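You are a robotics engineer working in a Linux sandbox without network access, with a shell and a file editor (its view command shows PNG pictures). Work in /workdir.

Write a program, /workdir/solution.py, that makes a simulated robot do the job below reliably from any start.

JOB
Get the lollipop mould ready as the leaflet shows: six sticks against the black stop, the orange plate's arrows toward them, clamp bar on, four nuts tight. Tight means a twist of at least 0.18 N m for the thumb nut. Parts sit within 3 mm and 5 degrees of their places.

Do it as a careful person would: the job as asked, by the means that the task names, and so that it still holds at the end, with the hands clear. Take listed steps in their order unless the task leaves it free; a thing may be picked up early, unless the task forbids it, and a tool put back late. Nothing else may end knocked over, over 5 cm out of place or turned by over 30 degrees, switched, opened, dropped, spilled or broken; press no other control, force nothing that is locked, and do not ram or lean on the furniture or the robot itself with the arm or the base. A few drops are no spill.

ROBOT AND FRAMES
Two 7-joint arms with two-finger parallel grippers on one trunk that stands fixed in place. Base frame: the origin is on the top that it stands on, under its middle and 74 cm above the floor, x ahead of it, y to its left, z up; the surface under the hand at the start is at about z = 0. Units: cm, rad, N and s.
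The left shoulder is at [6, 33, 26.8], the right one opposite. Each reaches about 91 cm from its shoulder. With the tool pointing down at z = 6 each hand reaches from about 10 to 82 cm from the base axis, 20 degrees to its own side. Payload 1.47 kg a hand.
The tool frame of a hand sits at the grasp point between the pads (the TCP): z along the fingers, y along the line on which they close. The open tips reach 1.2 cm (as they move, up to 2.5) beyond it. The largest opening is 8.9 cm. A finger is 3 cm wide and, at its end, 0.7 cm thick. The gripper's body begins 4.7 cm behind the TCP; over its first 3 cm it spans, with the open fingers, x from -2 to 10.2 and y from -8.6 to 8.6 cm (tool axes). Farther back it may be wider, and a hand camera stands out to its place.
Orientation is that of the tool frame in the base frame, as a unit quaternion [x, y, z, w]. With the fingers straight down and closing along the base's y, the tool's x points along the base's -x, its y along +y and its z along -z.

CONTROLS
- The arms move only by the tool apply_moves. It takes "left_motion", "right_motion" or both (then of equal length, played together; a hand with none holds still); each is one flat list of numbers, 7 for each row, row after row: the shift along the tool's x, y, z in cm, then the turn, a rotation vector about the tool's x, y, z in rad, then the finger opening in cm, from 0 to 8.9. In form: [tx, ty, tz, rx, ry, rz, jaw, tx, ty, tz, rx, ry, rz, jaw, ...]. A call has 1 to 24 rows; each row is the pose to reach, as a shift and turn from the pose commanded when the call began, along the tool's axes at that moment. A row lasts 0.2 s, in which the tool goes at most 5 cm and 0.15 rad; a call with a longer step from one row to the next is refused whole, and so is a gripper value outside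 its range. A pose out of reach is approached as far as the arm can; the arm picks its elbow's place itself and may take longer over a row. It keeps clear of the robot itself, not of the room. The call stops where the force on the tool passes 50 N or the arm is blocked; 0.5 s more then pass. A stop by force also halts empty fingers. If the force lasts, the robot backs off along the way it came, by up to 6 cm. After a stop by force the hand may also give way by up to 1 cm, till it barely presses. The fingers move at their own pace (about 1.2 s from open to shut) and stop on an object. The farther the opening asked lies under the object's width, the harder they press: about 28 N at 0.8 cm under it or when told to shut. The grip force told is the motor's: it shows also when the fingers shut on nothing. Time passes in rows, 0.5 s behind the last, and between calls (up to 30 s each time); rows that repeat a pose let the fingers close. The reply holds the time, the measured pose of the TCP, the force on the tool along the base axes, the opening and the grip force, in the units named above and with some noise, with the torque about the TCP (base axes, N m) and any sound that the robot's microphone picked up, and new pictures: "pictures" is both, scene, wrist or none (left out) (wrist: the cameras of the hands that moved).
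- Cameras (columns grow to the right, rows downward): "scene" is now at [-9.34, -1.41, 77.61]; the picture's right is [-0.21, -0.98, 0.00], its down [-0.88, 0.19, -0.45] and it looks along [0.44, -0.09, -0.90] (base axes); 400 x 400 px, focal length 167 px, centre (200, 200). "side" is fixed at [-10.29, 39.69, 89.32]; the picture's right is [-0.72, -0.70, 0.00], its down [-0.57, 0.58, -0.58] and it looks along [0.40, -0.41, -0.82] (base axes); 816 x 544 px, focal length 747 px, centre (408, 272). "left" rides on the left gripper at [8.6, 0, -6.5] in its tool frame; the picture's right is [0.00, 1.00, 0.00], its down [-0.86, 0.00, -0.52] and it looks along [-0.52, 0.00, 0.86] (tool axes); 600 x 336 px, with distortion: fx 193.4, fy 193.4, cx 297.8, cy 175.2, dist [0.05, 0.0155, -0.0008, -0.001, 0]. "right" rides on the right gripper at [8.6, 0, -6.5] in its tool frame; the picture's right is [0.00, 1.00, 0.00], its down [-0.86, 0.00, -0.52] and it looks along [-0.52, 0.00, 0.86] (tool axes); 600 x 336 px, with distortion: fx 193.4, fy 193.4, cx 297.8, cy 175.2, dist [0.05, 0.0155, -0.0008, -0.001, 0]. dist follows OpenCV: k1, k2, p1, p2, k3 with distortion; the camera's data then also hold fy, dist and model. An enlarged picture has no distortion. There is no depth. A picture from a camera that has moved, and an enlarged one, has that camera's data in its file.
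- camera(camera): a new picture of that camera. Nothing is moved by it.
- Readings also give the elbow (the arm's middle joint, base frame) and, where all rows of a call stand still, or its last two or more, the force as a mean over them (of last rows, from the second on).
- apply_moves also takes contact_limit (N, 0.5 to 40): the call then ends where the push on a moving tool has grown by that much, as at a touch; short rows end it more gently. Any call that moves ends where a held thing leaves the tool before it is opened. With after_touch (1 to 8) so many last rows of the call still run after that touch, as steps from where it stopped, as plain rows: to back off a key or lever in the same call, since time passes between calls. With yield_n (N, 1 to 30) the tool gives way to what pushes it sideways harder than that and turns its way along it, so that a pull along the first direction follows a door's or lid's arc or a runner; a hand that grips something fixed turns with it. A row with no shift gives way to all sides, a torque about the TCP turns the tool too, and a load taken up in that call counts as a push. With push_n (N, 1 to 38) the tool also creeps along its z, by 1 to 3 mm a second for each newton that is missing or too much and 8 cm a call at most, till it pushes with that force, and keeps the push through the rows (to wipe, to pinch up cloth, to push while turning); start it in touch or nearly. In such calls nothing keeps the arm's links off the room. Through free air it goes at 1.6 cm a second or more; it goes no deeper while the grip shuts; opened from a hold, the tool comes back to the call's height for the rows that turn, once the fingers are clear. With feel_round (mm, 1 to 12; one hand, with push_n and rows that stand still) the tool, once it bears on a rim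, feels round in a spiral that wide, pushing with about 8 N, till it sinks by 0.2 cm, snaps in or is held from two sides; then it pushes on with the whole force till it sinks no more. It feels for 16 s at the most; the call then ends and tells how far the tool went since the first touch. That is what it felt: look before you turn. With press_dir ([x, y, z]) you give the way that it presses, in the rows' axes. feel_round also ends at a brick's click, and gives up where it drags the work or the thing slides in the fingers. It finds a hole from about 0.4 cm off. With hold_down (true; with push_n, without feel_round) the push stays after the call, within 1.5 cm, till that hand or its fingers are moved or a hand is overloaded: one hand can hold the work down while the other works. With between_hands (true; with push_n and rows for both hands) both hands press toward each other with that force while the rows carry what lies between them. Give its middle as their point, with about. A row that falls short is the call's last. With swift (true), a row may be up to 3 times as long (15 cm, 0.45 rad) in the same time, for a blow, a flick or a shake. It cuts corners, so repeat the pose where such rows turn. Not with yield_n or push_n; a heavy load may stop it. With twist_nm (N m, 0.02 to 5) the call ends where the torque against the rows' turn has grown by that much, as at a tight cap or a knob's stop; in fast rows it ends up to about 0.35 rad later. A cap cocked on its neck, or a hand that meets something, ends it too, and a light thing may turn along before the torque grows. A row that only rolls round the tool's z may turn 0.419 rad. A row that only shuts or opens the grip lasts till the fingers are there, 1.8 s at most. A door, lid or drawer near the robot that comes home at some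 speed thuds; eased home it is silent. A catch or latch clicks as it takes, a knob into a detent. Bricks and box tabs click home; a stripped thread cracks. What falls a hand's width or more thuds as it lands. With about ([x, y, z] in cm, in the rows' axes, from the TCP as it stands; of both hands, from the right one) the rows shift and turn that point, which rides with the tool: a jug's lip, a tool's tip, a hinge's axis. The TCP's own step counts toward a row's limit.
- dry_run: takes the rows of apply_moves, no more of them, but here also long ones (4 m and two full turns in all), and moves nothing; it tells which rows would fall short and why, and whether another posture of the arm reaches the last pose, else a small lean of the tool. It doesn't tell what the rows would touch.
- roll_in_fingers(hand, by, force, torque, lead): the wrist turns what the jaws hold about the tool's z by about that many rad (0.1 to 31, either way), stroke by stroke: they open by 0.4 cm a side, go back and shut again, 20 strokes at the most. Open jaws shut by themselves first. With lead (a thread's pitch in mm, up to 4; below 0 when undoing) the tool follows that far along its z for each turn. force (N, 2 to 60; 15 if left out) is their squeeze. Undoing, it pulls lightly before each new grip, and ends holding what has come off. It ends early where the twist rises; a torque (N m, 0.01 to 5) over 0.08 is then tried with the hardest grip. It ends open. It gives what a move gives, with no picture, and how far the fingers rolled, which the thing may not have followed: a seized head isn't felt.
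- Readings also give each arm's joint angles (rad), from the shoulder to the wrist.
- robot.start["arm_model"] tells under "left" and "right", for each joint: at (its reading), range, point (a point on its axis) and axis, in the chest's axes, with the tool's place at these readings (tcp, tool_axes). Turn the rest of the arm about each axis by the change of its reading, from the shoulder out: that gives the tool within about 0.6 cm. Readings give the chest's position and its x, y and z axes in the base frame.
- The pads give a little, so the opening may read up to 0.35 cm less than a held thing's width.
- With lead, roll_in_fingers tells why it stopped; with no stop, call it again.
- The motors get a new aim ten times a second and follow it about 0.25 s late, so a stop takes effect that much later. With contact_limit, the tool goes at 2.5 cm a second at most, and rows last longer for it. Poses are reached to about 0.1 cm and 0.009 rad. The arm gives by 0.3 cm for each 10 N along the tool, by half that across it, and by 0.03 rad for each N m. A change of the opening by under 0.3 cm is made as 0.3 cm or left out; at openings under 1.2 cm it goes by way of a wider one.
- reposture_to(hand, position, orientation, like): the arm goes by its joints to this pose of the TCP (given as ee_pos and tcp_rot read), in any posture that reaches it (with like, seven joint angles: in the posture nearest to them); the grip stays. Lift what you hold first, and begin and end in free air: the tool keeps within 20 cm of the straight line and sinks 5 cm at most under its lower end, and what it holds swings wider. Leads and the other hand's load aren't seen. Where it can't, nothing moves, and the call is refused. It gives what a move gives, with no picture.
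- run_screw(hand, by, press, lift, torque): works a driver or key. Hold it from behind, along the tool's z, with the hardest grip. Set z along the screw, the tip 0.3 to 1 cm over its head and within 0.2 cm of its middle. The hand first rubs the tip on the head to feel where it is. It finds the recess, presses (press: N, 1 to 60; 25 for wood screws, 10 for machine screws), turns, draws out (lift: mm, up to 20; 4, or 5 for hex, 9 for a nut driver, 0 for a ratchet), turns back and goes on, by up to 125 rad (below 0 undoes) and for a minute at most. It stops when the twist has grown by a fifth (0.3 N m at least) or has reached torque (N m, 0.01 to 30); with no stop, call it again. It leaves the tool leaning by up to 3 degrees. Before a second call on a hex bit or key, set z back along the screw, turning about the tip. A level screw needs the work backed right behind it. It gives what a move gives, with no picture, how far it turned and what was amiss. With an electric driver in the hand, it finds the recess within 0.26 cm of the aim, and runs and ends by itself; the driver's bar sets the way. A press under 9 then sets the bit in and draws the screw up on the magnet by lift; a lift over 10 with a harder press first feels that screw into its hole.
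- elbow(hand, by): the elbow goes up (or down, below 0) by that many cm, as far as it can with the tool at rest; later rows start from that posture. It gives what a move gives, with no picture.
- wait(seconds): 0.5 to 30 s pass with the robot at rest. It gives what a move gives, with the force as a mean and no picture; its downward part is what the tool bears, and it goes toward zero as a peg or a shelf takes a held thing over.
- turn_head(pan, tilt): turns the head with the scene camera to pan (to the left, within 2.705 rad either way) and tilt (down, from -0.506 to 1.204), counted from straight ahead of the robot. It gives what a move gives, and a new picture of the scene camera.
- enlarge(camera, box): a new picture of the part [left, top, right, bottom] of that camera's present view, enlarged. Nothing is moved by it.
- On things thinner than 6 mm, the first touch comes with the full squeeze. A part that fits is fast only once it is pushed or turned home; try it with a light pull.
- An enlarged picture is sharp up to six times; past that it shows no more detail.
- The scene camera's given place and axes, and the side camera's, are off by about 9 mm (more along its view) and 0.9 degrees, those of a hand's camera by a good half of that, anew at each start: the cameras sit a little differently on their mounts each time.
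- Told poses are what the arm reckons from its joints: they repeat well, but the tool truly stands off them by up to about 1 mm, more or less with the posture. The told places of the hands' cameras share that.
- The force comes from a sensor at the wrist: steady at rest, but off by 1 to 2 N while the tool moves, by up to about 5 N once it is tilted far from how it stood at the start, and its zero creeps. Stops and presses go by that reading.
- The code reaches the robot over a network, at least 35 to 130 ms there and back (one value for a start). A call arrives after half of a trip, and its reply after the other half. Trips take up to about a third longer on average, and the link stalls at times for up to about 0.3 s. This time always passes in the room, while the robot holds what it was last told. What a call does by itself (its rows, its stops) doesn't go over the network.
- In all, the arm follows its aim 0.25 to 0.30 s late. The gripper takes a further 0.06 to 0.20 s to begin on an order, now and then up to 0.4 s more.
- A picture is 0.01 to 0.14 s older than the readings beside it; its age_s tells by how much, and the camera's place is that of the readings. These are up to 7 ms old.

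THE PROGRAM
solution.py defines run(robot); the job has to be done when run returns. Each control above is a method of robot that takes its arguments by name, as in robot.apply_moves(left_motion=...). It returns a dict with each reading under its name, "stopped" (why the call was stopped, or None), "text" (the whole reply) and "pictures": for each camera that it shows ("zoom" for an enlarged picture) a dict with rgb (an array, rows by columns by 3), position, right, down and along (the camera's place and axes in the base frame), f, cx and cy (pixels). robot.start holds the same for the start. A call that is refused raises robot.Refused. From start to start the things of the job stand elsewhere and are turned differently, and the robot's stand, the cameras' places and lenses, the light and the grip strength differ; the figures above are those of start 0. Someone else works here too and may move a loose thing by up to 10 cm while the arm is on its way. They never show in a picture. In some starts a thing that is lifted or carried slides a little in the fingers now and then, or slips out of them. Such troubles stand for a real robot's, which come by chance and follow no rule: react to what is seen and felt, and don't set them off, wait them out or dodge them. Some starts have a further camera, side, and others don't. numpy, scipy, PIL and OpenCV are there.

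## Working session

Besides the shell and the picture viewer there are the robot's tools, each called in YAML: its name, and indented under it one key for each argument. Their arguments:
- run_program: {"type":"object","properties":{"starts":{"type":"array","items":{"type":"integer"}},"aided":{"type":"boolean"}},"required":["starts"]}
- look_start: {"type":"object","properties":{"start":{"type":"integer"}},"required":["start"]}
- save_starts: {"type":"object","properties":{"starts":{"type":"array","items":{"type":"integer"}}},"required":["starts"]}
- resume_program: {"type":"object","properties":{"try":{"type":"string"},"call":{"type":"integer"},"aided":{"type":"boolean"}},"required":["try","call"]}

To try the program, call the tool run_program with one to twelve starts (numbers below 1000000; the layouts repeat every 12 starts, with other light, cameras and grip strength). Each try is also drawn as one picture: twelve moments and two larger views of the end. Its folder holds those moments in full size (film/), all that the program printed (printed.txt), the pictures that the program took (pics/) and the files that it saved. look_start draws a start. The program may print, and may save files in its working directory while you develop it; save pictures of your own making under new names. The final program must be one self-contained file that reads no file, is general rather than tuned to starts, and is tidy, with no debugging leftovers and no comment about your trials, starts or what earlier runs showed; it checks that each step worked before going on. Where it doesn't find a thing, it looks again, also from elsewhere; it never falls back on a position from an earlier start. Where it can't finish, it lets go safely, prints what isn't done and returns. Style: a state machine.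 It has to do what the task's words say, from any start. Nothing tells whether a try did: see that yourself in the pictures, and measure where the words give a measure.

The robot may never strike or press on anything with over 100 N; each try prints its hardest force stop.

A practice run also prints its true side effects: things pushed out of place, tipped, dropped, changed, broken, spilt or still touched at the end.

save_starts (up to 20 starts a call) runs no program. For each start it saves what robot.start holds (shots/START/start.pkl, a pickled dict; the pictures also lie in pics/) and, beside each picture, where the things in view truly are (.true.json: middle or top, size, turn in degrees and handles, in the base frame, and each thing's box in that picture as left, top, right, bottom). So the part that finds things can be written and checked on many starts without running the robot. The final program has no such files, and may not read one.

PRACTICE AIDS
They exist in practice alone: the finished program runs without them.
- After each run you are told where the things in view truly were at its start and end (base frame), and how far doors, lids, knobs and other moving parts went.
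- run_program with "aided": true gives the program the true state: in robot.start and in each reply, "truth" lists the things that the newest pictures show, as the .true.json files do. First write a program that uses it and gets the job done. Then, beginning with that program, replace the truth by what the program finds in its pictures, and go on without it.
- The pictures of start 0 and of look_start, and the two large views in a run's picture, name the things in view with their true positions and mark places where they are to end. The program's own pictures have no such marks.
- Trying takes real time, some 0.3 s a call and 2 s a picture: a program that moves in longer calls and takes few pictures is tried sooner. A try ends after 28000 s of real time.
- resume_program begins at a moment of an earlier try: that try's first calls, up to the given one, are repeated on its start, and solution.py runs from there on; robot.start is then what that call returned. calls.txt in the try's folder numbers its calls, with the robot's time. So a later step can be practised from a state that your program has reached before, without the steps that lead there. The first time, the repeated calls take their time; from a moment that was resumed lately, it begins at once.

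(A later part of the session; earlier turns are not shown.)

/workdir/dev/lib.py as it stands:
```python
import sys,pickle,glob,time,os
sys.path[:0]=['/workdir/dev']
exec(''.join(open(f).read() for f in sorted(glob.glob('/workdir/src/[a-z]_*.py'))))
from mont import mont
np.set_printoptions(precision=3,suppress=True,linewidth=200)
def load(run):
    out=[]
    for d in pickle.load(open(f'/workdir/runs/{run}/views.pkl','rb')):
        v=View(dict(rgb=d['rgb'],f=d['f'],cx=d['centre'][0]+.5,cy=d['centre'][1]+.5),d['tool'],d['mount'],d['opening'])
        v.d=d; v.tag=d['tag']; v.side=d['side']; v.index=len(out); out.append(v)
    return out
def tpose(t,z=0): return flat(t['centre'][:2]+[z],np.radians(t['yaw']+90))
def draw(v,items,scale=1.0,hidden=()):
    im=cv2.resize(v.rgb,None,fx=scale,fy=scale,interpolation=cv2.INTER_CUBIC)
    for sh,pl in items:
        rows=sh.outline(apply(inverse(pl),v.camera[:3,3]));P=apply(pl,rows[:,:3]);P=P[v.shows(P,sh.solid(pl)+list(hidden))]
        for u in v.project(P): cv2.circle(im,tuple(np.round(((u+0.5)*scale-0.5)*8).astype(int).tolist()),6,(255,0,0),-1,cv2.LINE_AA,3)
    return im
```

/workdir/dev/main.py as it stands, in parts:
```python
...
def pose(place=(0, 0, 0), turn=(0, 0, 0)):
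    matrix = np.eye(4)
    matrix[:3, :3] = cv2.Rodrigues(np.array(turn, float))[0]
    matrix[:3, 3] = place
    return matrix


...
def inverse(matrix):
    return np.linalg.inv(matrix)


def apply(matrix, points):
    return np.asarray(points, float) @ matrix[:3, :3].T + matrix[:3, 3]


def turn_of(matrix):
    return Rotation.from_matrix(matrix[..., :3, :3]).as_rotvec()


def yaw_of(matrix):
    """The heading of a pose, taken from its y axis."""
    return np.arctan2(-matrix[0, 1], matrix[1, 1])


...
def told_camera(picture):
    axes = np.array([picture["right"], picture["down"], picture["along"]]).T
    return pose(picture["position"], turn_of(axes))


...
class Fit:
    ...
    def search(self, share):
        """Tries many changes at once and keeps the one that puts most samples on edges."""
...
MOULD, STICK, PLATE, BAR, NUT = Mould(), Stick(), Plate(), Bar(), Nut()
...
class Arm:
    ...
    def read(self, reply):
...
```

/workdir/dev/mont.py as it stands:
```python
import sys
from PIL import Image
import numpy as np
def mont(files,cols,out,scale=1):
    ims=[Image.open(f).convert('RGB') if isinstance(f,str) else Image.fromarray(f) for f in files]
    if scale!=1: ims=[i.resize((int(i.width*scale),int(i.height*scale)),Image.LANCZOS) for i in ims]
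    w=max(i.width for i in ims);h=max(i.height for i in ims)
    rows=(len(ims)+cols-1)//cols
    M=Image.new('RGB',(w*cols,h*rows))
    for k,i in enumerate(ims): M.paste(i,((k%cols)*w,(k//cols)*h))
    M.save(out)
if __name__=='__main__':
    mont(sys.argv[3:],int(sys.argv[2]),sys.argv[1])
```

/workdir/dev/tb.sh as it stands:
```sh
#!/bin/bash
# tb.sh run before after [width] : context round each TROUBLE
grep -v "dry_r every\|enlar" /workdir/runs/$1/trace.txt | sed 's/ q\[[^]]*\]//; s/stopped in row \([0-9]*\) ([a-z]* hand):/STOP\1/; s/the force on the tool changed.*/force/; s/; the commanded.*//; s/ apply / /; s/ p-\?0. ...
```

```bash
cd /workdir; sed -i 's/| grep -B/| grep -v "fit stick" | grep -B/' dev/tb.sh; dev/tb.sh 017_start27 16 0 150 "TROUBLE check"; echo; dev/tb.sh 017_start28 7 0;  echo; dev/tb.sh 017_start34 14 0 150 "TROUBLE check"
```

```text
== stick 4:measure_grip t=175 call=149
   # part in tool [-0.06, 0.0, 1.99] y90.2 p0.002 r0.001 true ([-0.18, 0.06, 2.0], -79.0)
== stick 4:track_mould t=176 call=151
   # fit assembly [32] sup 0.81 [17.56, -9.54, -0.02] y11.1 d [0.3, -0.0, -0.2, -0.2, -0.4, 0.5]
   # fit assembly [32] sup 0.81 [17.56, -9.54, -0.02] y11.1 d [0.3, -0.0, -0.2, -0.2, -0.4, 0.5]
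   # grip [-0.06, 0.0, 1.99] true ([-0.18, 0.06, 2.0], -79.0)
== stick 4:lay t=176 call=152
153 177.4 L2 [16.55,-7.68,5.26] y-168.6 l0.00 w0.48 g26.1 F[0.1,0.1,0.2] 
154 179.7 L8 [16.63,-7.71,3.91] y-168.6 l0.00 w0.48 g26.0 F[0.1,-0.1,0.4] STOP8 force
155 181.3 L1 [16.53,-7.71,4.02] y-168.6 l0.00 w0.48 g26.9 F[0.3,-0.9,0.2] 
156 183.6 L14 [16.19,-7.79,4.0] y-168.6 l0.00 w0.48 g26.8 F[1.0,-0.6,0.5] STOP8 force
157 185.1 L1 [16.18,-7.71,3.92] y-168.6 l0.00 w1.4 g0.1 F[0.1,0.1,0.2] 
158 187.1 L3 [16.31,-7.7,11.94] y-168.6 l0.00 w1.4 g0.1 F[0.2,0.1,0.1] 
== stick 4:inspect t=187 call=158
== stick 4:check_place t=187 call=158
161 190.1 L2 [17.15,-12.65,12.01] y-168.7 l0.00 w1.4 g0.0 F[0.4,0.1,0.1] 
   # TROUBLE check_place it does not sit right

== stick 6:track_mould t=269 call=222
   # fit assembly [48] sup 0.81 [20.27, -12.34, -0.01] y8.1 p0.001 r0.001 d [0.1, 0.2, -0.2, 1.4, -0.8, 0.8]
   # fit assembly [48] sup 0.81 [20.27, -12.34, -0.01] y8.1 p0.001 r0.001 d [0.1, 0.2, -0.2, 1.4, -0.8, 0.8]
   # grip [0.18, 0.01, 1.92] true ([0.28, 0.09, 1.85], -82.0)
== stick 6:lay t=269 call=223
224 271.7 L2 [17.97,-2.6,5.19] y-171.7 l0.00 w0.48 g25.9 F[0.1,0.1,0.3] 
225 273.4 L8 [18.01,-2.66,4.6] y-171.7 l0.00 w0.48 g26.2 F[0.4,0.2,0.4] STOP5 force
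   # TROUBLE lay it came to rest 7 mm too high

   # fit assembly [28] sup 0.87 [20.87, 15.12, -0.01] y-12.1 p-0.002 r-0.001 d [0.1, -3.4, 0.3, -1.9, 0.7, 0.6]
   # fit assembly [28] sup 0.87 [20.87, 15.11, -0.01] y-12.1 p-0.002 r-0.001 d [0.1, -3.4, 0.3, -1.9, 0.7, 0.6]
   # grip [0.29, -0.01, 1.9] true ([0.14, -0.33, 1.8], -102.0)
== stick 3:lay t=156 call=132
133 158.0 L2 [19.49,13.31,5.22] y167.9 l-0.00 w0.47 g26.4 F[0.2,0.2,-0.3] 
134 159.9 L9 [19.49,13.29,4.5] y167.9 l-0.00 w0.47 g26.4 F[0.2,0.1,0.0] STOP6 force
135 160.7 L1 [19.49,13.3,4.61] y167.9 l-0.00 w0.47 g25.8 F[0.1,0.1,-0.2] 
136 163.7 L14 [18.99,13.44,4.59] y167.9 l-0.00 w0.47 g25.7 F[0.7,-0.2,-0.1] STOP12 force
137 165.0 L5 [19.02,13.43,4.48] y167.9 l-0.00 w0.47 g25.9 F[0.5,-0.1,0.5] STOP4 force
138 166.0 L1 [19.02,13.43,4.48] y167.9 l-0.00 w1.4 g0.2 F[0.5,-0.1,0.0] 
139 167.1 L2 [19.01,13.46,12.0] y167.8 l-0.00 w1.4 g0.2 F[0.5,0.0,-0.5] 
== stick 3:inspect t=167 call=139
== stick 3:check_place t=167 call=139
142 169.3 L2 [17.9,8.49,12.04] y167.7 l-0.01 w1.4 g0.0 F[0.2,0.0,-0.1] 
   # TROUBLE check_place it does not sit right
--
362 445.4 R13 [16.6,15.17,6.95] y-101.1 l0.70 w1.83 g22.0 F[-0.2,-3.7,-0.6] STOP6 force
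363 449.0 R15 [16.56,15.16,6.32] y-101.0 l0.69 w1.83 g22.3 F[-1.4,-7.4,2.6] 
364 452.7 R15 [16.52,15.18,6.31] y-101.0 l0.69 w1.83 g22.1 F[-1.5,-7.1,2.7] 
365 456.3 R15 [16.52,15.21,6.3] y-100.9 l0.69 w1.83 g22.0 F[-1.4,-5.9,1.8] 
366 459.9 R15 [16.48,15.26,6.27] y-100.9 l0.69 w1.83 g22.4 F[-2.0,-5.8,2.1] 
367 463.6 R15 [16.5,15.34,6.25] y-100.7 l0.70 w1.83 g22.4 F[-1.6,-3.2,1.5] 
368 467.2 R15 [16.56,15.34,6.22] y-101.1 l0.69 w1.8 g21.7 F[-0.4,-2.9,3.0] 
369 468.6 R1 [16.55,15.35,6.22] y-101.1 l0.70 w2.33 g0.0 F[0.0,0.4,-0.1] 
370 469.8 R2 [16.62,15.37,11.92] y-100.8 l0.70 w2.33 g0.0 F[0.1,0.8,-0.4] 
== clamp bar:inspect t=470 call=370
== clamp bar:check_place t=470 call=370
373 472.0 R2 [21.47,14.42,11.92] y-100.7 l0.70 w2.33 g0.1 F[0.0,0.5,-0.3] 
   # fit clamp bar [79, 80] sup 0.63 [16.62, 16.27, 2.67] y166.9 d [2.4, 8.1, 3.7, 0.0, 0.0, -0.3]
   # fit clamp bar [79, 80] sup 0.69 [16.7, 16.57, 3.29] y167.0 p0.075 r0.020 d [2.4, 5.1, -0.6, 75.5, -20.0, 1.2]
   # TROUBLE check_place it does not sit right
```

```bash
cd /workdir; grep -n "fit stick \[33, 34\]" runs/017_start27/trace.txt | cut -c1-140 | sort -t' ' -k10 -r | head -4; grep -A3 "TROUBLE check" runs/017_start27/trace.txt | cut -c1-150|head -3; grep "fit stick \[27\]" runs/017_start34/trace.txt | cut -c1-140 | head -4; grep "part in tool" runs/017_start34/trace.txt | cut -c1-140; cd dev; cat > x2.py <<'E'
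from lib import *
def best(v,name): return max((f for f in v.d['fits'] if f['name']==name),key=lambda f:f['support'])
ims=[]
V=load('017_start27')
for i in (33,34): f=best(V[i],'stick'); ims.append(draw(V[i],[(STICK,f['place'])],0.8,f['hidden']))
V=load('017_start34')
for i in (27,21): f=best(V[i],'stick'); ims.append(draw(V[i],[(STICK,f['place'])],0.8,f['hidden']))
mont(ims,2,'m1.png')
E
python3 x2.py
```

```text
397:   # fit stick [33, 34] sup 0.78 [16.33, -7.73, 2.16] y100.7 p-0.021 r0.000 d [-0.0, 2.5, 0.0, -0.5, -0.0, -0.1]
389:   # fit stick [33, 34] sup 0.78 [16.33, -7.73, 2.16] y100.7 p-0.020 r0.000 d [0.2, -0.4, -8.9, -20.1, -0.0, -6.5]
398:   # fit stick [33, 34] sup 0.78 [16.33, -7.73, 2.16] y100.7 p-0.020 r0.000 d [0.0, 0.0, -0.0, 0.0, -0.0, 0.0]
388:   # fit stick [33, 34] sup 0.70 [16.3, -7.72, 2.13] y100.9 p-0.000 r0.000 d [0.3, -0.1, 1.3, -0.0, -0.0, -2.8]
   # TROUBLE check_place it does not sit right
   # TROUBLE inspect it does not sit right
== stick 4:recover t=191 call=163
   # fit stick [27] sup 0.52 [19.61, 13.89, 6.71] y78.0 p0.004 r-0.000 d [1.7, 0.9, 0.0, -0.0, 0.0, 1.1]
   # fit stick [27] sup 0.75 [19.41, 13.43, 6.71] y78.0 p0.004 r-0.000 d [-3.3, 1.8, 0.0, -0.0, -0.0, 0.5]
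   # fit stick [27] sup 0.69 [21.37, 13.01, 6.7] y77.9 p0.004 r-0.000 d [-0.0, 0.0, 0.0, 0.0, -0.0, -0.4]
   # fit stick [27] sup 0.54 [21.24, 13.04, 6.7] y77.9 p0.004 r-0.000 d [-0.0, -1.1, 0.0, -0.0, 0.0, -0.4]
   # part in tool [0.07, -0.01, 1.84] y90.0 p0.001 r-0.004 true ([0.08, -0.35, 1.8], -102.0)
   # part in tool [0.09, 0.0, 1.87] y89.8 p0.001 r0.001 true ([0.08, 0.04, 1.77], 78.0)
   # part in tool [0.29, -0.01, 1.9] y89.9 p0.000 r-0.003 true ([0.14, -0.33, 1.8], -102.0)
   # part in tool [-0.09, 0.0, 2.2] y90.0 p-0.294 r0.001 true ([-0.15, 0.0, 2.15], -102.0)
   # part in tool [-0.04, 0.0, 2.27] y89.9 p-0.294 r0.000 true ([-0.03, -0.01, 2.13], 78.0)
   # part in tool [-0.07, -0.0, 2.27] y89.9 p-0.295 r-0.001 true ([-0.08, 0.0, 2.26], 78.0)
   # part in tool [0.0, -0.0, 2.35] y89.8 p-0.294 r-0.001 true ([0.01, -0.03, 2.3], 78.0)
   # part in tool [-0.55, -0.0, 2.81] y90.2 p-0.297 r-0.001 true ([-0.5, -0.09, 2.83], -102.0)
   # part in tool [-0.6, 0.06, 3.83] y92.7 p-0.637 r0.019 true ([-1.56, 0.14, 2.64], 76.0)
   # part in tool [-4.22, -0.0, 2.73] y90.0 p0.002 r-0.002 true ([-4.22, 0.17, 2.78], 77.0)
   # part in tool [0.8, -0.01, 2.99] y90.0 p0.294 r-0.003 true ([0.77, -0.33, 2.99], -100.0)
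   # part in tool [0.81, -0.01, 3.02] y90.0 p0.296 r-0.003 true ([0.7, -0.26, 2.95], 177.0)
   # part in tool [0.04, -0.0, 2.75] y89.9 p0.003 r-0.001 true ([0.12, -0.03, 2.72], -130.0)
   # part in tool [1.26, -0.01, 2.99] y90.0 p0.479 r-0.003 true ([1.2, -0.33, 2.93], -110.0)
   # part in tool [1.24, -0.01, 2.97] y90.0 p0.473 r-0.003 true ([1.29, -0.28, 2.97], -118.0)
```

View /workdir/dev/m1.png

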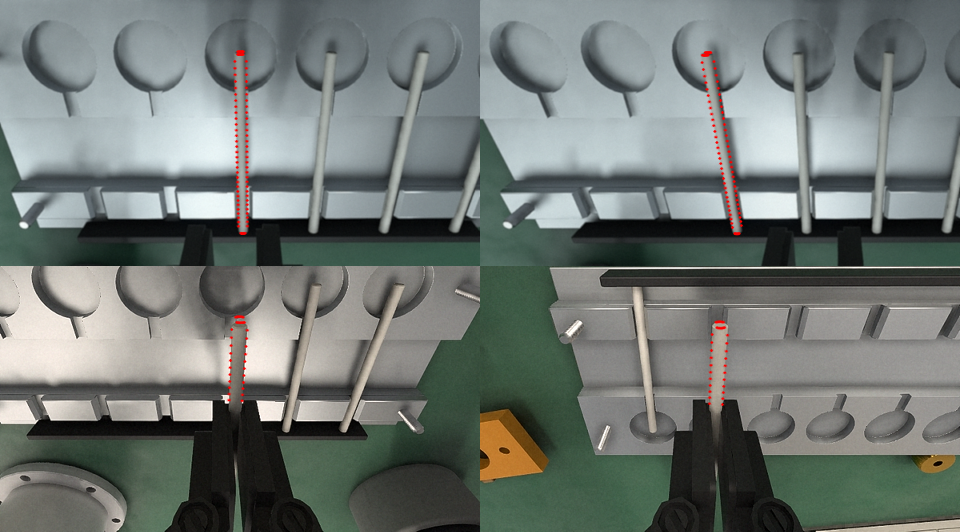

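```bash
cd /workdir; cat > dev/tr.sh <<'E'
#!/bin/bash
# tr.sh run from-pattern nlines
sed -n "/$2/,\$p" /workdir/runs/$1/trace.txt | grep -v "dry_r every\|enlar" | awk '/fit stick/{ if(c++<2) print; next} {c=0; print}' | sed 's/ q\[[^]]*\]//; s/stopped in row \([0-9]*\) ([a-z]* hand):/STOP\1/; s/the force on the tool changed.*/force/; s/; the commanded.*//; s/ apply / /; s/ p-\?0.000 r-\?0.000//' | cut -c1-${4:-170} | head -${3:-40}
E
dev/tr.sh 017_start34 '== stick 3:approach' 62 140 | sed 's/ T\[.*\]//'
```

```text
== stick 3:approach t=138 call=115
116 139.6 L1 [17.74,4.84,12.0] y-12.3 l-0.00 w2.01 g0.1 F[0.3,0.2,0.0] 
117 142.3 repos L0 [35.14,48.4,12.0] y176.0 l0.00 w2.01 g0.0 F[0.3,0.0,-0.3] 
120 144.6 L2 [34.79,43.38,12.02] y175.9 l0.00 w2.01 g0.0 F[0.4,0.1,-0.3] 
   # fit stick [25, 26] sup 0.99 [35.18, 48.0, 1.91] y85.9 d [-3.8, -0.5, -0.5, -0.0, 0.0, 0.6]
   # true ([0.3, -0.0, -0.01], -94.0)
== stick 3:pick t=146 call=122
123 147.1 L3 [35.14,48.04,5.23] y175.8 l-0.00 w2.01 g0.0 F[0.1,0.2,-0.2] 
124 148.7 L5 [35.15,47.99,3.81] y175.8 l0.00 w2.01 g0.1 F[0.3,0.2,-0.3] 
125 150.1 L1 [35.15,47.99,3.81] y175.8 l0.00 w0.47 g25.7 F[0.2,0.2,-0.2] 
126 151.5 L4 [35.11,47.98,5.3] y175.8 l0.00 w0.47 g26.3 F[0.2,-0.2,-0.2] 
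127 152.4 L1 [35.16,47.96,8.61] y175.8 l0.00 w0.47 g26.3 F[0.4,0.0,-0.2] 
== stick 3:carry t=152 call=127
129 155.4 L11 [19.59,13.73,8.64] y167.9 l-0.01 w0.47 g26.1 F[0.5,-0.3,-0.2] 
== stick 3:measure_grip t=155 call=129
   # fit stick [27] sup 0.52 [19.61, 13.89, 6.71] y78.0 p0.004 r-0.000 d [1.7, 0.9, 0.0, -0.0, 0.0, 1.1]
   # fit stick [27] sup 0.75 [19.41, 13.43, 6.71] y78.0 p0.004 r-0.000 d [-3.3, 1.8, 0.0, -0.0, -0.0, 0.5]
   # part in tool [0.29, -0.01, 1.9] y89.9 p0.000 r-0.003 true ([0.14, -0.33, 1.8], -102.0)
== stick 3:track_mould t=156 call=131
   # fit assembly [28] sup 0.87 [20.87, 15.12, -0.01] y-12.1 p-0.002 r-0.001 d [0.1, -3.4, 0.3, -1.9, 0.7, 0.6]
   # fit assembly [28] sup 0.87 [20.87, 15.11, -0.01] y-12.1 p-0.002 r-0.001 d [0.1, -3.4, 0.3, -1.9, 0.7, 0.6]
   # grip [0.29, -0.01, 1.9] true ([0.14, -0.33, 1.8], -102.0)
== stick 3:lay t=156 call=132
133 158.0 L2 [19.49,13.31,5.22] y167.9 l-0.00 w0.47 g26.4 F[0.2,0.2,-0.3] 
134 159.9 L9 [19.49,13.29,4.5] y167.9 l-0.00 w0.47 g26.4 F[0.2,0.1,0.0] STOP6 force
135 160.7 L1 [19.49,13.3,4.61] y167.9 l-0.00 w0.47 g25.8 F[0.1,0.1,-0.2] 
136 163.7 L14 [18.99,13.44,4.59] y167.9 l-0.00 w0.47 g25.7 F[0.7,-0.2,-0.1] STOP12 force
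137 165.0 L5 [19.02,13.43,4.48] y167.9 l-0.00 w0.47 g25.9 F[0.5,-0.1,0.5] STOP4 force
138 166.0 L1 [19.02,13.43,4.48] y167.9 l-0.00 w1.4 g0.2 F[0.5,-0.1,0.0] 
139 167.1 L2 [19.01,13.46,12.0] y167.8 l-0.00 w1.4 g0.2 F[0.5,0.0,-0.5] 
== stick 3:inspect t=167 call=139
== stick 3:check_place t=167 call=139
142 169.3 L2 [17.9,8.49,12.04] y167.7 l-0.01 w1.4 g0.0 F[0.2,0.0,-0.1] 
   # fit stick [29, 30] sup 0.56 [19.34, 13.06, 2.48] y77.0 d [-3.4, 1.6, 4.8, 0.0, -0.0, -15.5]
   # fit stick [29, 30] sup 0.56 [18.25, 13.3, 2.56] y78.2 p-0.114 r-0.000 d [-3.3, 12.8, -4.9, -113.9, 0.0, 5.5]
   # TROUBLE check_place it does not sit right
   # TROUBLE inspect it does not sit right
== stick 3:recover t=170 call=144
== stick 3:find t=170 call=144
== stick 3:approach t=170 call=144
145 172.1 L1 [17.92,8.52,12.03] y167.8 l-0.00 w2.01 g0.0 F[0.2,0.2,-0.3] 
146 176.4 repos L0 [19.64,12.98,12.05] y-12.6 l0.35 w2.01 g0.2 F[0.2,-0.1,0.0] 
149 178.6 L2 [20.67,17.9,12.01] y-12.4 l0.35 w2.01 g0.0 F[0.1,0.1,0.1] 
   # fit stick [31, 32] sup 0.93 [18.93, 13.5, 2.47] y-102.0 p-0.044 r-0.001 d [-3.4, -1.0, -0.2, 0.0, 0.0, 7.4]
   # fit stick [31, 32] sup 0.94 [18.93, 13.49, 2.44] y-102.0 p-0.038 r-0.001 d [-3.4, -1.0, -0.5, 6.5, 0.0, 8.2]
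   # true ([-0.02, 0.06, 0.03], -101.0)
== stick 3:pick t=180 call=151
152 181.3 L3 [19.58,13.35,6.04] y-11.9 l0.34 w2.01 g0.0 F[0.0,0.2,-0.3] 
153 183.0 L5 [19.61,13.36,4.62] y-11.9 l0.34 w2.01 g0.1 F[0.1,0.2,0.1] 
154 184.4 L1 [19.61,13.36,4.62] y-11.9 l0.34 w0.47 g26.8 F[0.1,0.1,0.0] 
155 185.8 L4 [19.63,13.35,6.19] y-11.9 l0.34 w0.47 g26.5 F[0.2,0.1,-0.3] 
156 186.6 L1 [19.63,13.42,8.51] y-11.9 l0.34 w0.47 g26.7 F[0.2,0.0,-0.3] 
== stick 3:carry t=187 call=156
158 187.6 L1 [20.16,13.27,8.56] y-12.0 l0.30 w0.47 g26.4 F[0.2,0.0,0.0] 
== stick 3:measure_grip t=188 call=158
   # fit stick [33] sup 0.91 [19.63, 13.4, 6.37] y-102.0 p-0.001 r-0.001 d [-0.2, 0.7, -0.0, 0.0, -0.0, -0.7]
   # part in tool [-0.09, 0.0, 2.2] y90.0 p-0.294 r0.001 true ([-0.15, 0.0, 2.15], -102.0)
== stick 3:track_mould t=189 call=160
   # fit assembly [34] sup 0.87 [20.9, 15.51, -0.04] y-12.2 d [-0.5, 3.9, -0.4, -0.1, -0.1, -1.4]
   # fit assembly [34] sup 0.87 [20.9, 15.51, -0.04] y-12.2 d [-0.5, 3.9, -0.4, -0.1, -0.1, -1.4]
   # grip [-0.09, 0.0, 2.2] true ([-0.15, 0.0, 2.14], -102.0)
== stick 3:lay t=189 call=161
```

```bash
cd /workdir/dev; cat > x5.py <<'E'
from lib import *
import sys
for run in sys.argv[1:]:
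  V=load(run); print(run)
  for v in V:
    if v.tag.endswith('measure_grip') and v.d['fits']:
        f=max(v.d['fits'],key=lambda f:f['support'])
        told=v.tool@v.d['told']
        # part in the told tool frame if the camera sat as at calibration
        m0=[w for w in V if w.side==v.side and w.tag.endswith('approach')][0].mount
        p=m0@inverse(v.camera)@f['place']
        key={'stick':'lollipop stick','orange plate':'top plate','clamp bar':'clamp bar','nut':'thumb nut'}[f['name']]
        t=min((t for t in v.d['truth'] if key in t['name']),key=lambda t:np.linalg.norm(t['centre']-f['place'][:3,3]))
        print(v.index,v.tag[:9],v.side[0],f"yaw {np.degrees(yaw_of(v.tool)):.0f} mount y {v.mount[1,3]-m0[1,3]:.2f} seen y {p[1,3]:.2f} true y {apply(inverse(v.tool),t['centre'])[1]:.2f} sup {f['support']:.2f}")
E
python3 x5.py 017_start34 017_start24 017_start27; grep "# mount" ../runs/017_start*/trace.txt | cut -c9-140
```

```text
017_start34
15 stick 1:m l yaw 168 mount y 0.00 seen y -0.18 true y -0.35 sup 0.83
21 stick 2:m l yaw -12 mount y 0.17 seen y -0.16 true y 0.04 sup 0.97
27 stick 3:m l yaw 168 mount y 0.16 seen y -0.16 true y -0.33 sup 0.87
33 stick 3:m l yaw -12 mount y 0.16 seen y -0.17 true y 0.00 sup 0.91
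43 stick 4:m l yaw -12 mount y 0.17 seen y -0.16 true y -0.01 sup 0.92
49 stick 5:m l yaw -12 mount y 0.16 seen y -0.17 true y 0.00 sup 0.86
55 stick 6:m l yaw -12 mount y 0.17 seen y -0.17 true y -0.03 sup 0.85
67 orange pl r yaw 78 mount y 0.00 seen y 0.04 true y -0.09 sup 0.94
77 clamp bar r yaw -102 mount y -0.04 seen y 0.09 true y 0.14 sup 0.81
83 clamp bar r yaw -103 mount y -0.03 seen y 0.03 true y 0.17 sup 0.84
101 nut 1:mea l yaw 167 mount y 0.16 seen y -0.19 true y -0.33 sup 0.99
109 nut 2:mea l yaw 122 mount y 0.18 seen y -0.17 true y -0.26 sup 0.99
125 nut 3:mea l yaw -58 mount y 0.17 seen y -0.18 true y -0.03 sup 0.99
133 nut 4:mea l yaw 152 mount y 0.18 seen y -0.18 true y -0.32 sup 1.00
181 nut 4:mea l yaw -163 mount y 0.17 seen y -0.18 true y -0.27 sup 0.97
017_start24
10 stick 1:m l yaw 178 mount y 0.00 seen y 0.02 true y 0.20 sup 0.94
22 stick 2:m l yaw 178 mount y -0.02 seen y 0.02 true y 0.20 sup 0.78
28 stick 3:m l yaw -2 mount y -0.03 seen y 0.02 true y 0.01 sup 0.65
34 stick 4:m l yaw -1 mount y -0.02 seen y 0.01 true y -0.06 sup 0.74
40 stick 5:m l yaw -2 mount y -0.02 seen y 0.02 true y -0.07 sup 0.86
50 stick 6:m l yaw 178 mount y -0.03 seen y 0.03 true y 0.15 sup 0.87
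52 stick 6:m l yaw 179 mount y -0.04 seen y 0.02 true y 0.18 sup 0.83
54 stick 6:m l yaw 179 mount y -0.03 seen y 0.03 true y 0.16 sup 0.84
66 orange pl r yaw 89 mount y 0.00 seen y -0.10 true y -0.02 sup 0.95
74 clamp bar r yaw 88 mount y 0.10 seen y -0.08 true y -0.06 sup 0.97
88 nut 1:mea l yaw 118 mount y -0.04 seen y 0.03 true y 0.15 sup 1.00
96 nut 2:mea l yaw 118 mount y -0.03 seen y 0.03 true y 0.20 sup 1.00
104 nut 3:mea l yaw 103 mount y -0.03 seen y 0.03 true y 0.18 sup 0.95
124 nut 4:mea l yaw 103 mount y -0.03 seen y 0.03 true y 0.20 sup 0.98
017_start27
13 stick 1:m l yaw -169 mount y 0.00 seen y 0.03 true y 0.07 sup 0.88
19 stick 2:m l yaw -169 mount y -0.02 seen y 0.03 true y 0.10 sup 0.80
25 stick 3:m l yaw -169 mount y -0.04 seen y 0.04 true y 0.10 sup 0.86
31 stick 4:m l yaw -169 mount y -0.04 seen y 0.03 true y 0.06 sup 0.88
37 stick 4:m l yaw -169 mount y -0.03 seen y 0.04 true y 0.10 sup 0.89
45 stick 5:m l yaw -169 mount y -0.04 seen y 0.03 true y 0.07 sup 0.91
55 stick 6:m l yaw -169 mount y -0.03 seen y 0.03 true y 0.10 sup 0.83
67 orange pl r yaw 101 mount y 0.00 seen y -0.10 true y -0.05 sup 0.98
75 clamp bar r yaw -79 mount y 0.10 seen y -0.10 true y -0.13 sup 0.87
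83 nut 1:mea l yaw 116 mount y -0.03 seen y 0.05 true y 0.10 sup 1.00
91 nut 2:mea l yaw 161 mount y -0.04 seen y 0.04 true y 0.10 sup 0.99
99 nut 3:mea l yaw 101 mount y -0.04 seen y 0.04 true y 0.12 sup 0.94
107 nut 4:mea l yaw 116 mount y -0.04 seen y 0.04 true y 0.12 sup 1.00
017_start24/trace.txt:   # mount [ 0.26  0.14 -0.3 ] [ 11.29 -10.42  -6.44] [18.65, -8.41, 0.03] y-1.5 p-0.001 r-0.000
017_start24/trace.txt:   # mount [-1.23  0.17 -0.85] [-0.67 -4.04  3.08] [18.63, -8.6, -0.03] y-1.4 p-0.001 r0.001
017_start27/trace.txt:   # mount [ 0.61 -0.06 -0.51] [-2.58 -9.51  7.92] [14.49, -11.16, 0.0] y-2.1 p-0.000 r-0.001
017_start27/trace.txt:   # mount [-0.24  0.51 -0.02] [ 5.14  0.18 -3.08] [17.52, -9.67, -0.03] y11.1 p-0.001 r-0.001
017_start28/trace.txt:   # mount [0.05 0.5  0.12] [-0.42 -3.56 -2.33] [18.92, -13.37, 0.03] y-2.1 p0.001 r-0.000
017_start28/trace.txt:   # mount [-0.26 -0.62 -0.1 ] [-3.14  1.46  1.18] [20.45, -12.24, -0.03] y7.9 p0.000 r-0.001
017_start34/trace.txt:   # mount [-0.81 -0.35  0.97] [ 0.8  -0.81  0.1 ] [19.88, 14.6, -0.03] y-5.5 p-0.001 r-0.001
017_start34/trace.txt:   # mount [ 0.21 -0.09  0.22] [-0.28  4.91  2.25] [20.82, 15.55, 0.03] y-12.4 p-0.001 r0.000
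```

```bash
cd /workdir/dev; cat > x2.py <<'E'
from lib import *
V=load('017_start34')
for i in (26,27,28,29):
  v=V[i]; print(i,v.tool[:3,3],v.mount[:3,3],v.d['t'],v.d['fits'][0]['guess'][:3,3], apply(inverse(v.tool),v.d['fits'][0]['guess'][:3,3]))
E
python3 x2.py; sed -n 126,134p ../runs/017_start34/calls.txt | cut -c1-200; grep "fit stick \[27\]" ../runs/017_start34/trace.txt | cut -c1-140 | sort -k6 -r | head -3
```

```text
26 [34.684 43.112 12.004] [ 8.475 -0.814 -5.499] 145.7 [35.16  48.382  1.956] [ 0.068 -5.299 10.043]
27 [19.501 13.406  8.606] [ 8.475 -0.814 -5.499] 156.5 [19.659 13.705  6.708] [ 0.1   -0.331  1.896]
28 [19.501 13.408  8.606] [ 8.475 -0.817 -5.499] 156.5 [20.931 15.447 -0.036] [ 1.005 -2.319  8.632]
29 [18.827 13.214 11.963] [ 8.475 -0.817 -5.499] 168.1 [19.569 13.353  2.   ] [ 0.743 -0.348  9.957]
126 151.5 s apply_moves
127 152.4 s apply_moves
128 152.5 s dry_run
129 155.4 s apply_moves
130 156.5 s wait
131 156.6 s enlarge
132 156.8 s enlarge
133 158.0 s apply_moves
134 159.9 s apply_moves
   # fit stick [27] sup 0.87 [19.78, 13.34, 6.71] y78.0 p0.004 r-0.000 d [-0.0, 1.3, 0.0, 0.0, 0.0, 0.5]
   # fit stick [27] sup 0.87 [19.6, 13.39, 6.71] y77.9 p0.004 r-0.000 d [0.0, -1.9, -0.0, 0.0, 0.0, -0.8]
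   # fit stick [27] sup 0.85 [19.77, 13.34, 6.71] y78.0 p0.004 r-0.000 d [-0.0, -1.2, -0.0, 0.0, 0.0, 0.5]
```

```bash
cd /workdir/dev; cat > x2.py <<'E'
from lib import *
for n in list(range(0,12))+[12,22]:
    try: s=pickle.load(open(f'/workdir/shots/{n}/start.pkl','rb'))
    except: continue
    o=f'{n} '
    for h in('left','right'):
        T=pose(s[h+'_ee_pos'],Rotation.from_quat(s[h+'_tcp_rot']).as_rotvec())
        m=inverse(T)@told_camera(s['pictures'][h]); o+=f" {m[:3,3]} {turn_of(m)}"
    print(o)
print(s['left_ee_pos'],s['left_tcp_rot'],s['pictures']['left']['position'],s['pictures']['left']['right'])
for run in ['017_start34','017_start24']:
    V=load(run); print(run,V[0].d['told'][:3,3])
    import re
    lines=open(f'../runs/{run}/trace.txt').read().split('\n'); last={}
    R=[]
    for l in lines:
        m=re.match(r'\d+ [\d.]+ \w+ ([LR])\d+ (\[.*?\]) y(\S+) l(\S+)',l)
        if m: last[m[1]]=(np.array(eval(m[2])),float(m[3]),float(m[4]))
        m=re.search(r'view(\d+)',l)
        if m:
            v=V[int(m[1])]; k=v.side[0].upper()
            if k=='L': R.append((last[k][1],last[k][2],*(v.tool[:3,3]-last[k][0])))
    R=np.array(R)
    for a in range(-180,180,45):
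        sel=R[(R[:,0]>=a)&(R[:,0]<a+45)]
        if len(sel): print(a,len(sel),np.median(sel,0).round(2),sel[:,2:].std(0).round(2))
E
python3 x2.py
```

```text
0  [ 8.64 -0.1  -6.49] [-0.425 -0.425  1.529] [ 8.72   0.033 -6.45 ] [-0.425 -0.426  1.529]
1  [ 8.69  -0.088 -6.47 ] [-0.425 -0.426  1.529] [ 8.7   0.09 -6.46] [-0.425 -0.427  1.528]
2  [ 8.627 -0.137 -6.487] [-0.425 -0.423  1.528] [ 8.74   0.043 -6.42 ] [-0.427 -0.424  1.527]
3  [ 8.74 -0.02 -6.48] [-0.426 -0.424  1.53 ] [ 8.62   0.113 -6.47 ] [-0.424 -0.425  1.529]
4  [ 8.888 -0.137 -6.317] [-0.425 -0.426  1.529] [ 8.77  0.04 -6.44] [-0.425 -0.426  1.529]
5  [ 8.687  0.11  -6.457] [-0.425 -0.426  1.528] [ 8.51  0.   -6.43] [-0.425 -0.426  1.528]
6  [ 8.5   0.09 -6.41] [-0.426 -0.424  1.531] [ 8.58 -0.13 -6.4 ] [-0.425 -0.425  1.531]
7  [ 8.707  0.023 -6.487] [-0.425 -0.425  1.528] [ 8.564  0.094 -6.464] [-0.424 -0.424  1.529]
8  [ 8.6   0.1  -6.46] [-0.426 -0.427  1.527] [ 8.53  -0.047 -6.47 ] [-0.425 -0.427  1.526]
9  [ 8.633  0.13  -6.473] [-0.427 -0.426  1.528] [ 8.52  0.   -6.45] [-0.426 -0.426  1.528]
10  [ 8.76  0.07 -6.45] [-0.425 -0.425  1.529] [ 8.54   0.113 -6.39 ] [-0.426 -0.425  1.528]
11  [ 8.62  0.15 -6.51] [-0.426 -0.426  1.529] [ 8.41  -0.057 -6.27 ] [-0.425 -0.425  1.528]
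[46.18, 26.5, 25.07] [0.0, 1.0, 0.0, 0.0] [37.56 26.65 31.58] [0.001 1.    0.   ]
017_start34 [ 8.68 -0.16 -6.51]
-180 12 [-164.9    -0.5    -0.04   -0.29    0.01] [0.01 0.03 0.02]
-90 12 [-75.8    0.     0.12  -0.14  -0.02] [0.02 0.03 0.02]
-45 42 [-12.4    0.3    0.03   0.02  -0.04] [0.03 0.03 0.02]
0 40 [17.35  0.4  -0.06  0.03 -0.06] [0.04 0.04 0.03]
45 15 [80.3   0.4  -0.17 -0.06 -0.05] [0.04 0.04 0.02]
90 4 [121.8   -0.29  -0.21  -0.16  -0.05] [0.01 0.02 0.02]
135 32 [167.7    0.    -0.12  -0.28  -0.03] [0.05 0.04 0.03]
017_start24 [ 8.547  0.06  -6.487]
-180 8 [-170.      0.      0.17    0.18   -0.02] [0.01 0.03 0.02]
-135 8 [-103.1     0.      0.06    0.2    -0.  ] [0.02 0.03 0.02]
-90 8 [-80.1   -0.01   0.01   0.17  -0.01] [0.04 0.03 0.01]
-45 20 [-1.5   0.   -0.    0.04  0.01] [0.03 0.04 0.03]
0 25 [17.1   0.4   0.03  0.    0.02] [0.03 0.04 0.02]
45 5 [85.9   0.4   0.15  0.03  0.02] [0.06 0.01 0.04]
90 13 [103.2    0.     0.17   0.02  -0.  ] [0.03 0.02 0.02]
135 23 [178.4    0.     0.19   0.13  -0.02] [0.04 0.04 0.04]
```

```bash
cd /workdir; dev/tr.sh 017_start34 '== clamp bar:approach' 24 150 | sed 's/ T\[.*\]//'; cd dev; cat > x2.py <<'E'
from lib import *
V=load('017_start34')
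ims=[]
for f in V[77].d['fits']: ims.append(draw(V[77],[(BAR,f['place'])],0.8))
ims.append(cv2.resize(V[78].rgb,None,fx=.8,fy=.8)); ims.append(cv2.resize(V[79].rgb,None,fx=.8,fy=.8))
mont(ims,2,'m1.png')
E
python3 x2.py
```

```text
== clamp bar:approach t=415 call=341
342 418.5 R1 [17.9,10.11,26.83] y0.0 l0.40 w4.96 g0.1 F[0.1,0.4,-0.4] 
343 424.5 repos R0 [13.96,-18.27,12.01] y89.0 l0.50 w4.96 g0.0 F[0.1,0.2,-0.5] 
346 426.7 R2 [18.91,-18.34,11.99] y89.0 l0.50 w4.96 g0.0 F[0.2,0.2,-0.4] 
   # fit clamp bar [75, 76] sup 0.75 [13.98, -18.81, 1.38] y-0.7 d [0.7, -0.9, -1.5, 0.0, 0.0, 0.4]
   # fit clamp bar [75, 76] sup 0.78 [13.94, -18.88, 1.41] y-0.7 p0.012 r-0.058 d [0.3, -1.6, -1.2, 11.6, 57.8, 0.3]
   # true ([0.06, -0.02, 0.04], -91.0)
== clamp bar:pick t=428 call=348
349 429.4 R3 [14.11,-18.49,5.61] y89.3 l0.49 w2.94 g0.1 F[0.2,0.4,-0.4] 
350 430.8 R4 [14.12,-18.45,4.48] y89.3 l0.49 w2.94 g0.1 F[0.3,0.2,-0.4] 
351 432.2 R1 [14.12,-18.44,4.49] y89.3 l0.49 w1.8 g21.7 F[0.4,0.0,-0.3] 
352 433.6 R4 [14.12,-18.48,5.97] y89.4 l0.49 w1.8 g22.1 F[0.3,0.3,-1.8] 
353 434.4 R1 [14.08,-18.46,8.57] y89.5 l0.49 w1.8 g22.4 F[0.7,0.3,-1.8] 
== clamp bar:carry t=434 call=353
354 435.4 R1 [14.09,-18.5,12.02] y89.5 l0.49 w1.8 g21.7 F[0.5,0.1,-1.4] 
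REFUSED reposture_to it found no way there; nothing moved
355 437.7 repos R0 [23.65,-5.49,24.82] y167.6 l-0.01 w1.8 g21.8 F[0.2,0.3,-1.2] 
356 440.0 repos R0 [16.94,15.7,12.0] y-102.9 l0.49 w1.8 g21.8 F[-0.8,-4.9,1.6] 
357 440.9 R1 [16.86,15.71,8.33] y-102.5 l0.49 w1.8 g22.4 F[-2.1,-10.0,1.0] 
== clamp bar:measure_grip t=441 call=357
   # fit clamp bar [77] sup 0.54 [16.62, 15.5, 5.25] y166.1 p0.007 r0.000 d [1.9, 7.0, -0.0, 0.0, 0.0, -26.8]
   # fit clamp bar [77] sup 0.81 [17.01, 16.9, 4.65] y165.4 p0.198 r-0.004 d [1.1, -7.5, -5.9, 192.2, -0.0, -39.0]
   # part in tool [-0.6, 0.06, 3.83] y92.7 p-0.637 r0.019 true ([-1.56, 0.14, 2.64], 76.0)
== clamp bar:track_mould t=442 call=359
```

View /workdir/dev/m1.png

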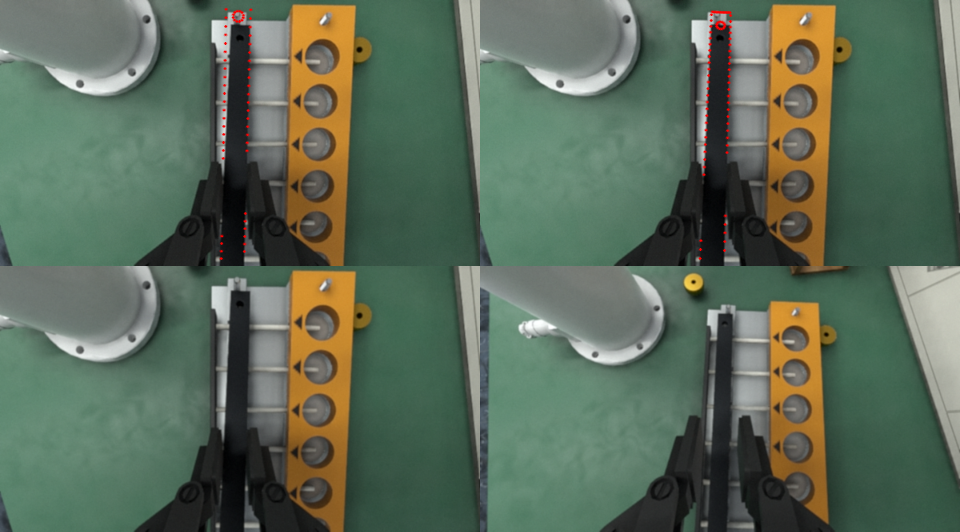

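```bash
cd /workdir; grep -E "^(35[3-9]|36[0-9]) " runs/017_start34/trace.txt | grep -v "enl\|dry" | cut -c1-190; ls runs/017_start34/film; python3 - <<'E'
import pickle,numpy as np
V=pickle.load(open('/workdir/runs/017_start34/views.pkl','rb'))
for i in (76,77,79): print([t for t in V[i]['truth'] if 'bar' in t['name']])
E
```

```text
353 434.4 apply R1 [14.08,-18.46,8.57] y89.5 l0.49 w1.8 g22.4 F[0.7,0.3,-1.8] T[0.03,0.01,0.03] q[0.4,-0.6,0.9,2.9,0.3,1.2,2.5] 
354 435.4 apply R1 [14.09,-18.5,12.02] y89.5 l0.49 w1.8 g21.7 F[0.5,0.1,-1.4] T[0.01,0.0,0.0] q[0.4,-0.7,0.8,2.8,0.3,1.3,2.4] 
355 437.7 repos R0 [23.65,-5.49,24.82] y167.6 l-0.01 w1.8 g21.8 F[0.2,0.3,-1.2] T[-0.04,0.02,0.01] q[1.0,-0.5,0.0,2.4,0.0,1.2,1.2] 
356 440.0 repos R0 [16.94,15.7,12.0] y-102.9 l0.49 w1.8 g21.8 F[-0.8,-4.9,1.6] T[-0.19,0.07,-0.03] q[1.4,0.1,-0.0,2.5,-0.0,0.0,0.0] 
357 440.9 apply R1 [16.86,15.71,8.33] y-102.5 l0.49 w1.8 g22.4 F[-2.1,-10.0,1.0] T[-0.31,0.04,-0.06] q[1.3,0.2,0.0,2.5,-0.0,-0.1,0.0] 
361 443.6 apply R3 [16.64,15.25,7.88] y-101.0 l0.70 w1.83 g22.3 F[0.0,-3.0,-0.7] T[-0.12,0.04,-0.03] q[1.3,0.3,0.1,2.7,-0.0,-0.5,-0.0] 
362 445.4 apply R13 [16.6,15.17,6.95] y-101.1 l0.70 w1.83 g22.0 F[-0.2,-3.7,-0.6] T[-0.08,-0.02,-0.13] q[1.2,0.3,0.1,2.7,0.0,-0.5,-0.1] stopped in row 6 (right hand): the force on the tool c
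363 449.0 apply R15 [16.56,15.16,6.32] y-101.0 l0.69 w1.83 g22.3 F[-1.4,-7.4,2.6] T[-0.19,0.04,-0.12] q[1.2,0.3,0.1,2.6,0.0,-0.5,-0.1] 
364 452.7 apply R15 [16.52,15.18,6.31] y-101.0 l0.69 w1.83 g22.1 F[-1.5,-7.1,2.7] T[-0.25,0.04,-0.16] q[1.2,0.3,0.1,2.6,0.0,-0.5,-0.1] 
365 456.3 apply R15 [16.52,15.21,6.3] y-100.9 l0.69 w1.83 g22.0 F[-1.4,-5.9,1.8] T[-0.19,0.04,-0.04] q[1.2,0.3,0.1,2.6,0.0,-0.5,-0.1] 
366 459.9 apply R15 [16.48,15.26,6.27] y-100.9 l0.69 w1.83 g22.4 F[-2.0,-5.8,2.1] T[-0.16,0.03,-0.09] q[1.2,0.3,0.1,2.6,0.0,-0.5,-0.1] 
367 463.6 apply R15 [16.5,15.34,6.25] y-100.7 l0.70 w1.83 g22.4 F[-1.6,-3.2,1.5] T[-0.1,0.05,0.02] q[1.2,0.3,0.1,2.6,0.0,-0.5,-0.1] 
368 467.2 apply R15 [16.56,15.34,6.22] y-101.1 l0.69 w1.8 g21.7 F[-0.4,-2.9,3.0] T[-0.12,-0.01,-0.12] q[1.2,0.3,0.1,2.6,0.0,-0.5,-0.1] 
369 468.6 apply R1 [16.55,15.35,6.22] y-101.1 l0.70 w2.33 g0.0 F[0.0,0.4,-0.1] T[-0.02,0.0,0.0] q[1.2,0.3,0.1,2.6,0.0,-0.5,-0.1] 
00_0s.png
01_48s.png
02_84s.png
03_137s.png
04_209s.png
05_326s.png
06_460s.png
07_629s.png
08_776s.png
09_959s.png
10_1122s.png
11_1314s.png
[{'name': 'clamp bar', 'centre': [14.0, -18.9, 1.8], 'size': [29.0, 1.8, 0.7], 'yaw': -91.0, 'tilt': 0, 'foot_top_z': [1.4, 2.1]}]
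[{'name': 'clamp bar', 'centre': [16.8, 15.5, 5.6], 'size': [29.0, 1.8, 0.7], 'yaw': 76.0, 'tilt': 12, 'foot_top_z': [2.3, 8.8]}]
[{'name': 'clamp bar', 'centre': [16.6, 15.4, 3.6], 'size': [29.0, 1.8, 0.7], 'yaw': 77.0, 'tilt': 4, 'foot_top_z': [2.3, 4.8]}]
```

```bash
cd /workdir; grep -h "# room" runs/017_start*/trace.txt | cut -c1-170; dev/tr.sh 017_start34 '# room' 18 130 | sed 's/ T\[.*\]//' | tail -14; dev/tb.sh 017_start34 5 0 150 "TROUBLE.*stopped"; grep -h "# sweep" runs/017_start*/trace.txt | tr -d '\n'
```

```text
   # room [14.8, -11.43, 0.0] y-1.6 p0.000 r0.000 -4.3054322714148245 -> [17.8, -8.93, 0.0] y12.2 p0.000 r0.000 0.9762548854758286
   # room [18.36, -13.41, 0.0] y-2.2 p0.000 r0.000 -3.6284078096583254 -> [20.86, -11.91, 0.0] y11.5 p0.000 r0.000 1.5718682450939827
   # room [19.86, 15.49, 0.0] y-5.5 p0.000 r0.000 -2.0308057495798053 -> [21.36, 15.49, 0.0] y-15.8 p0.000 r0.000 1.6684639223548476
21 27.5 L8 [17.91,7.03,13.51] y46.2 l0.00 w8.87 g0.1 F[0.2,-0.1,0.0] 
   # fit mould [4] sup 0.92 [19.46, 15.39, 0.06] y-5.5 p0.002 r0.001 d [-7.9, -0.9, 0.6, 1.9, -0.9, 0.5]
25 30.9 L7 [19.36,14.67,13.6] y97.3 l-0.00 w8.87 g0.1 F[0.3,0.1,-0.2] 
   # fit mould [5] sup 0.93 [19.86, 14.59, 0.02] y-5.7 p-0.002 r-0.004 d [-0.3, -0.1, 0.1, -2.4, 4.2, 0.6]
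28 35.5 repos L0 [17.95,9.18,13.66] y154.8 l0.25 w8.87 g0.1 F[0.2,0.0,0.0] 
   # fit mould [6] sup 0.93 [19.9, 14.6, 0.02] y-5.6 p-0.003 r-0.004 d [0.2, 0.2, 0.2, -2.6, 3.3, 0.3]
   # mount [-0.81 -0.35  0.97] [ 0.8  -0.81  0.1 ] [19.88, 14.6, -0.03] y-5.5 p-0.001 r-0.001
31 38.0 L1 [17.95,9.2,13.66] y154.7 l0.25 w6.79 g0.0 F[0.2,0.0,0.1] 
32 41.8 repos L0 [23.76,14.26,11.98] y84.6 l0.00 w6.79 g0.1 F[0.3,-0.1,0.0] 
== stick 1:track_mould t=42 call=32
   # fit mould [7] sup 0.91 [19.9, 14.6, -0.02] y-5.6 p-0.001 r-0.001 d [0.2, -0.0, 0.0, -1.5, 1.0, -0.7]
35 44.3 L3 [23.79,14.15,5.49] y84.1 l0.00 w6.79 g0.1 F[0.2,-0.2,-0.1] 
36 46.3 L7 [23.79,14.19,3.46] y84.2 l0.00 w6.79 g0.1 F[0.2,0.1,0.0] 
37 47.7 L1 [23.8,14.17,3.47] y84.3 l0.00 w5.61 g25.0 F[0.1,0.5,1.2] 
   # fit nut [91, 92] sup 0.93 [31.62, 25.07, -0.1] y75.0 d [-2.8, -1.0, -0.9, 0.0, -0.0, -0.0]
   # fit nut [91, 92] sup 0.95 [31.61, 25.09, -0.1] y75.0 p0.013 r0.010 d [-2.7, -0.8, -11.5, 12.8, -10.2, 0.0]
   # true ([0.24, -0.02, 0.05], -88.0)
== nut 1:pick t=536 call=428
429 538.1 L3 [31.56,25.06,5.37] y165.2 l-0.01 w3.81 g0.2 F[0.2,-0.5,-0.1] stops so far: 1, the hardest at 50 N STOP3 the force on the tool passed its 
   # TROUBLE pick the left hand was stopped on its way
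--
   # fit nut [115, 116] sup 0.91 [16.63, 35.22, -0.04] y75.0 d [-2.8, 0.5, -0.4, 0.0, 0.0, 0.0]
   # fit nut [115, 116] sup 0.92 [16.62, 35.22, -0.05] y75.0 p0.002 r-0.002 d [-2.9, 0.5, -11.0, 2.0, 2.4, 0.0]
   # true ([0.29, 0.0, 0.05], -68.0)
== nut 3:pick t=834 call=612
613 834.9 L3 [17.34,36.26,9.09] y164.8 l-0.50 w3.84 g0.0 F[0.2,-0.5,0.4] stops so far: 1, the hardest at 50 N
   # TROUBLE pick the left hand was stopped on its way
   # sweep left [-2.79  4.89]   # sweep left [-3.14  2.97]   # sweep left [-2.97  4.89]   # sweep left [-2.97  4.89]   # sweep left [-2.79  4.89]   # sweep left [-2.97  3.32]   # sweep left [-2.97  4.89]   # sweep left [-3.14  4.01]   # sweep left [-2.97  4.89]   # sweep left [-2.97  3.67]   # sweep left [-2.97  4.89]   # sweep left [-3.14  4.89]   # sweep left [-1.92  4.89]   # sweep left [-2.97  4.89]   # sweep left [-2.79  4.89]
```

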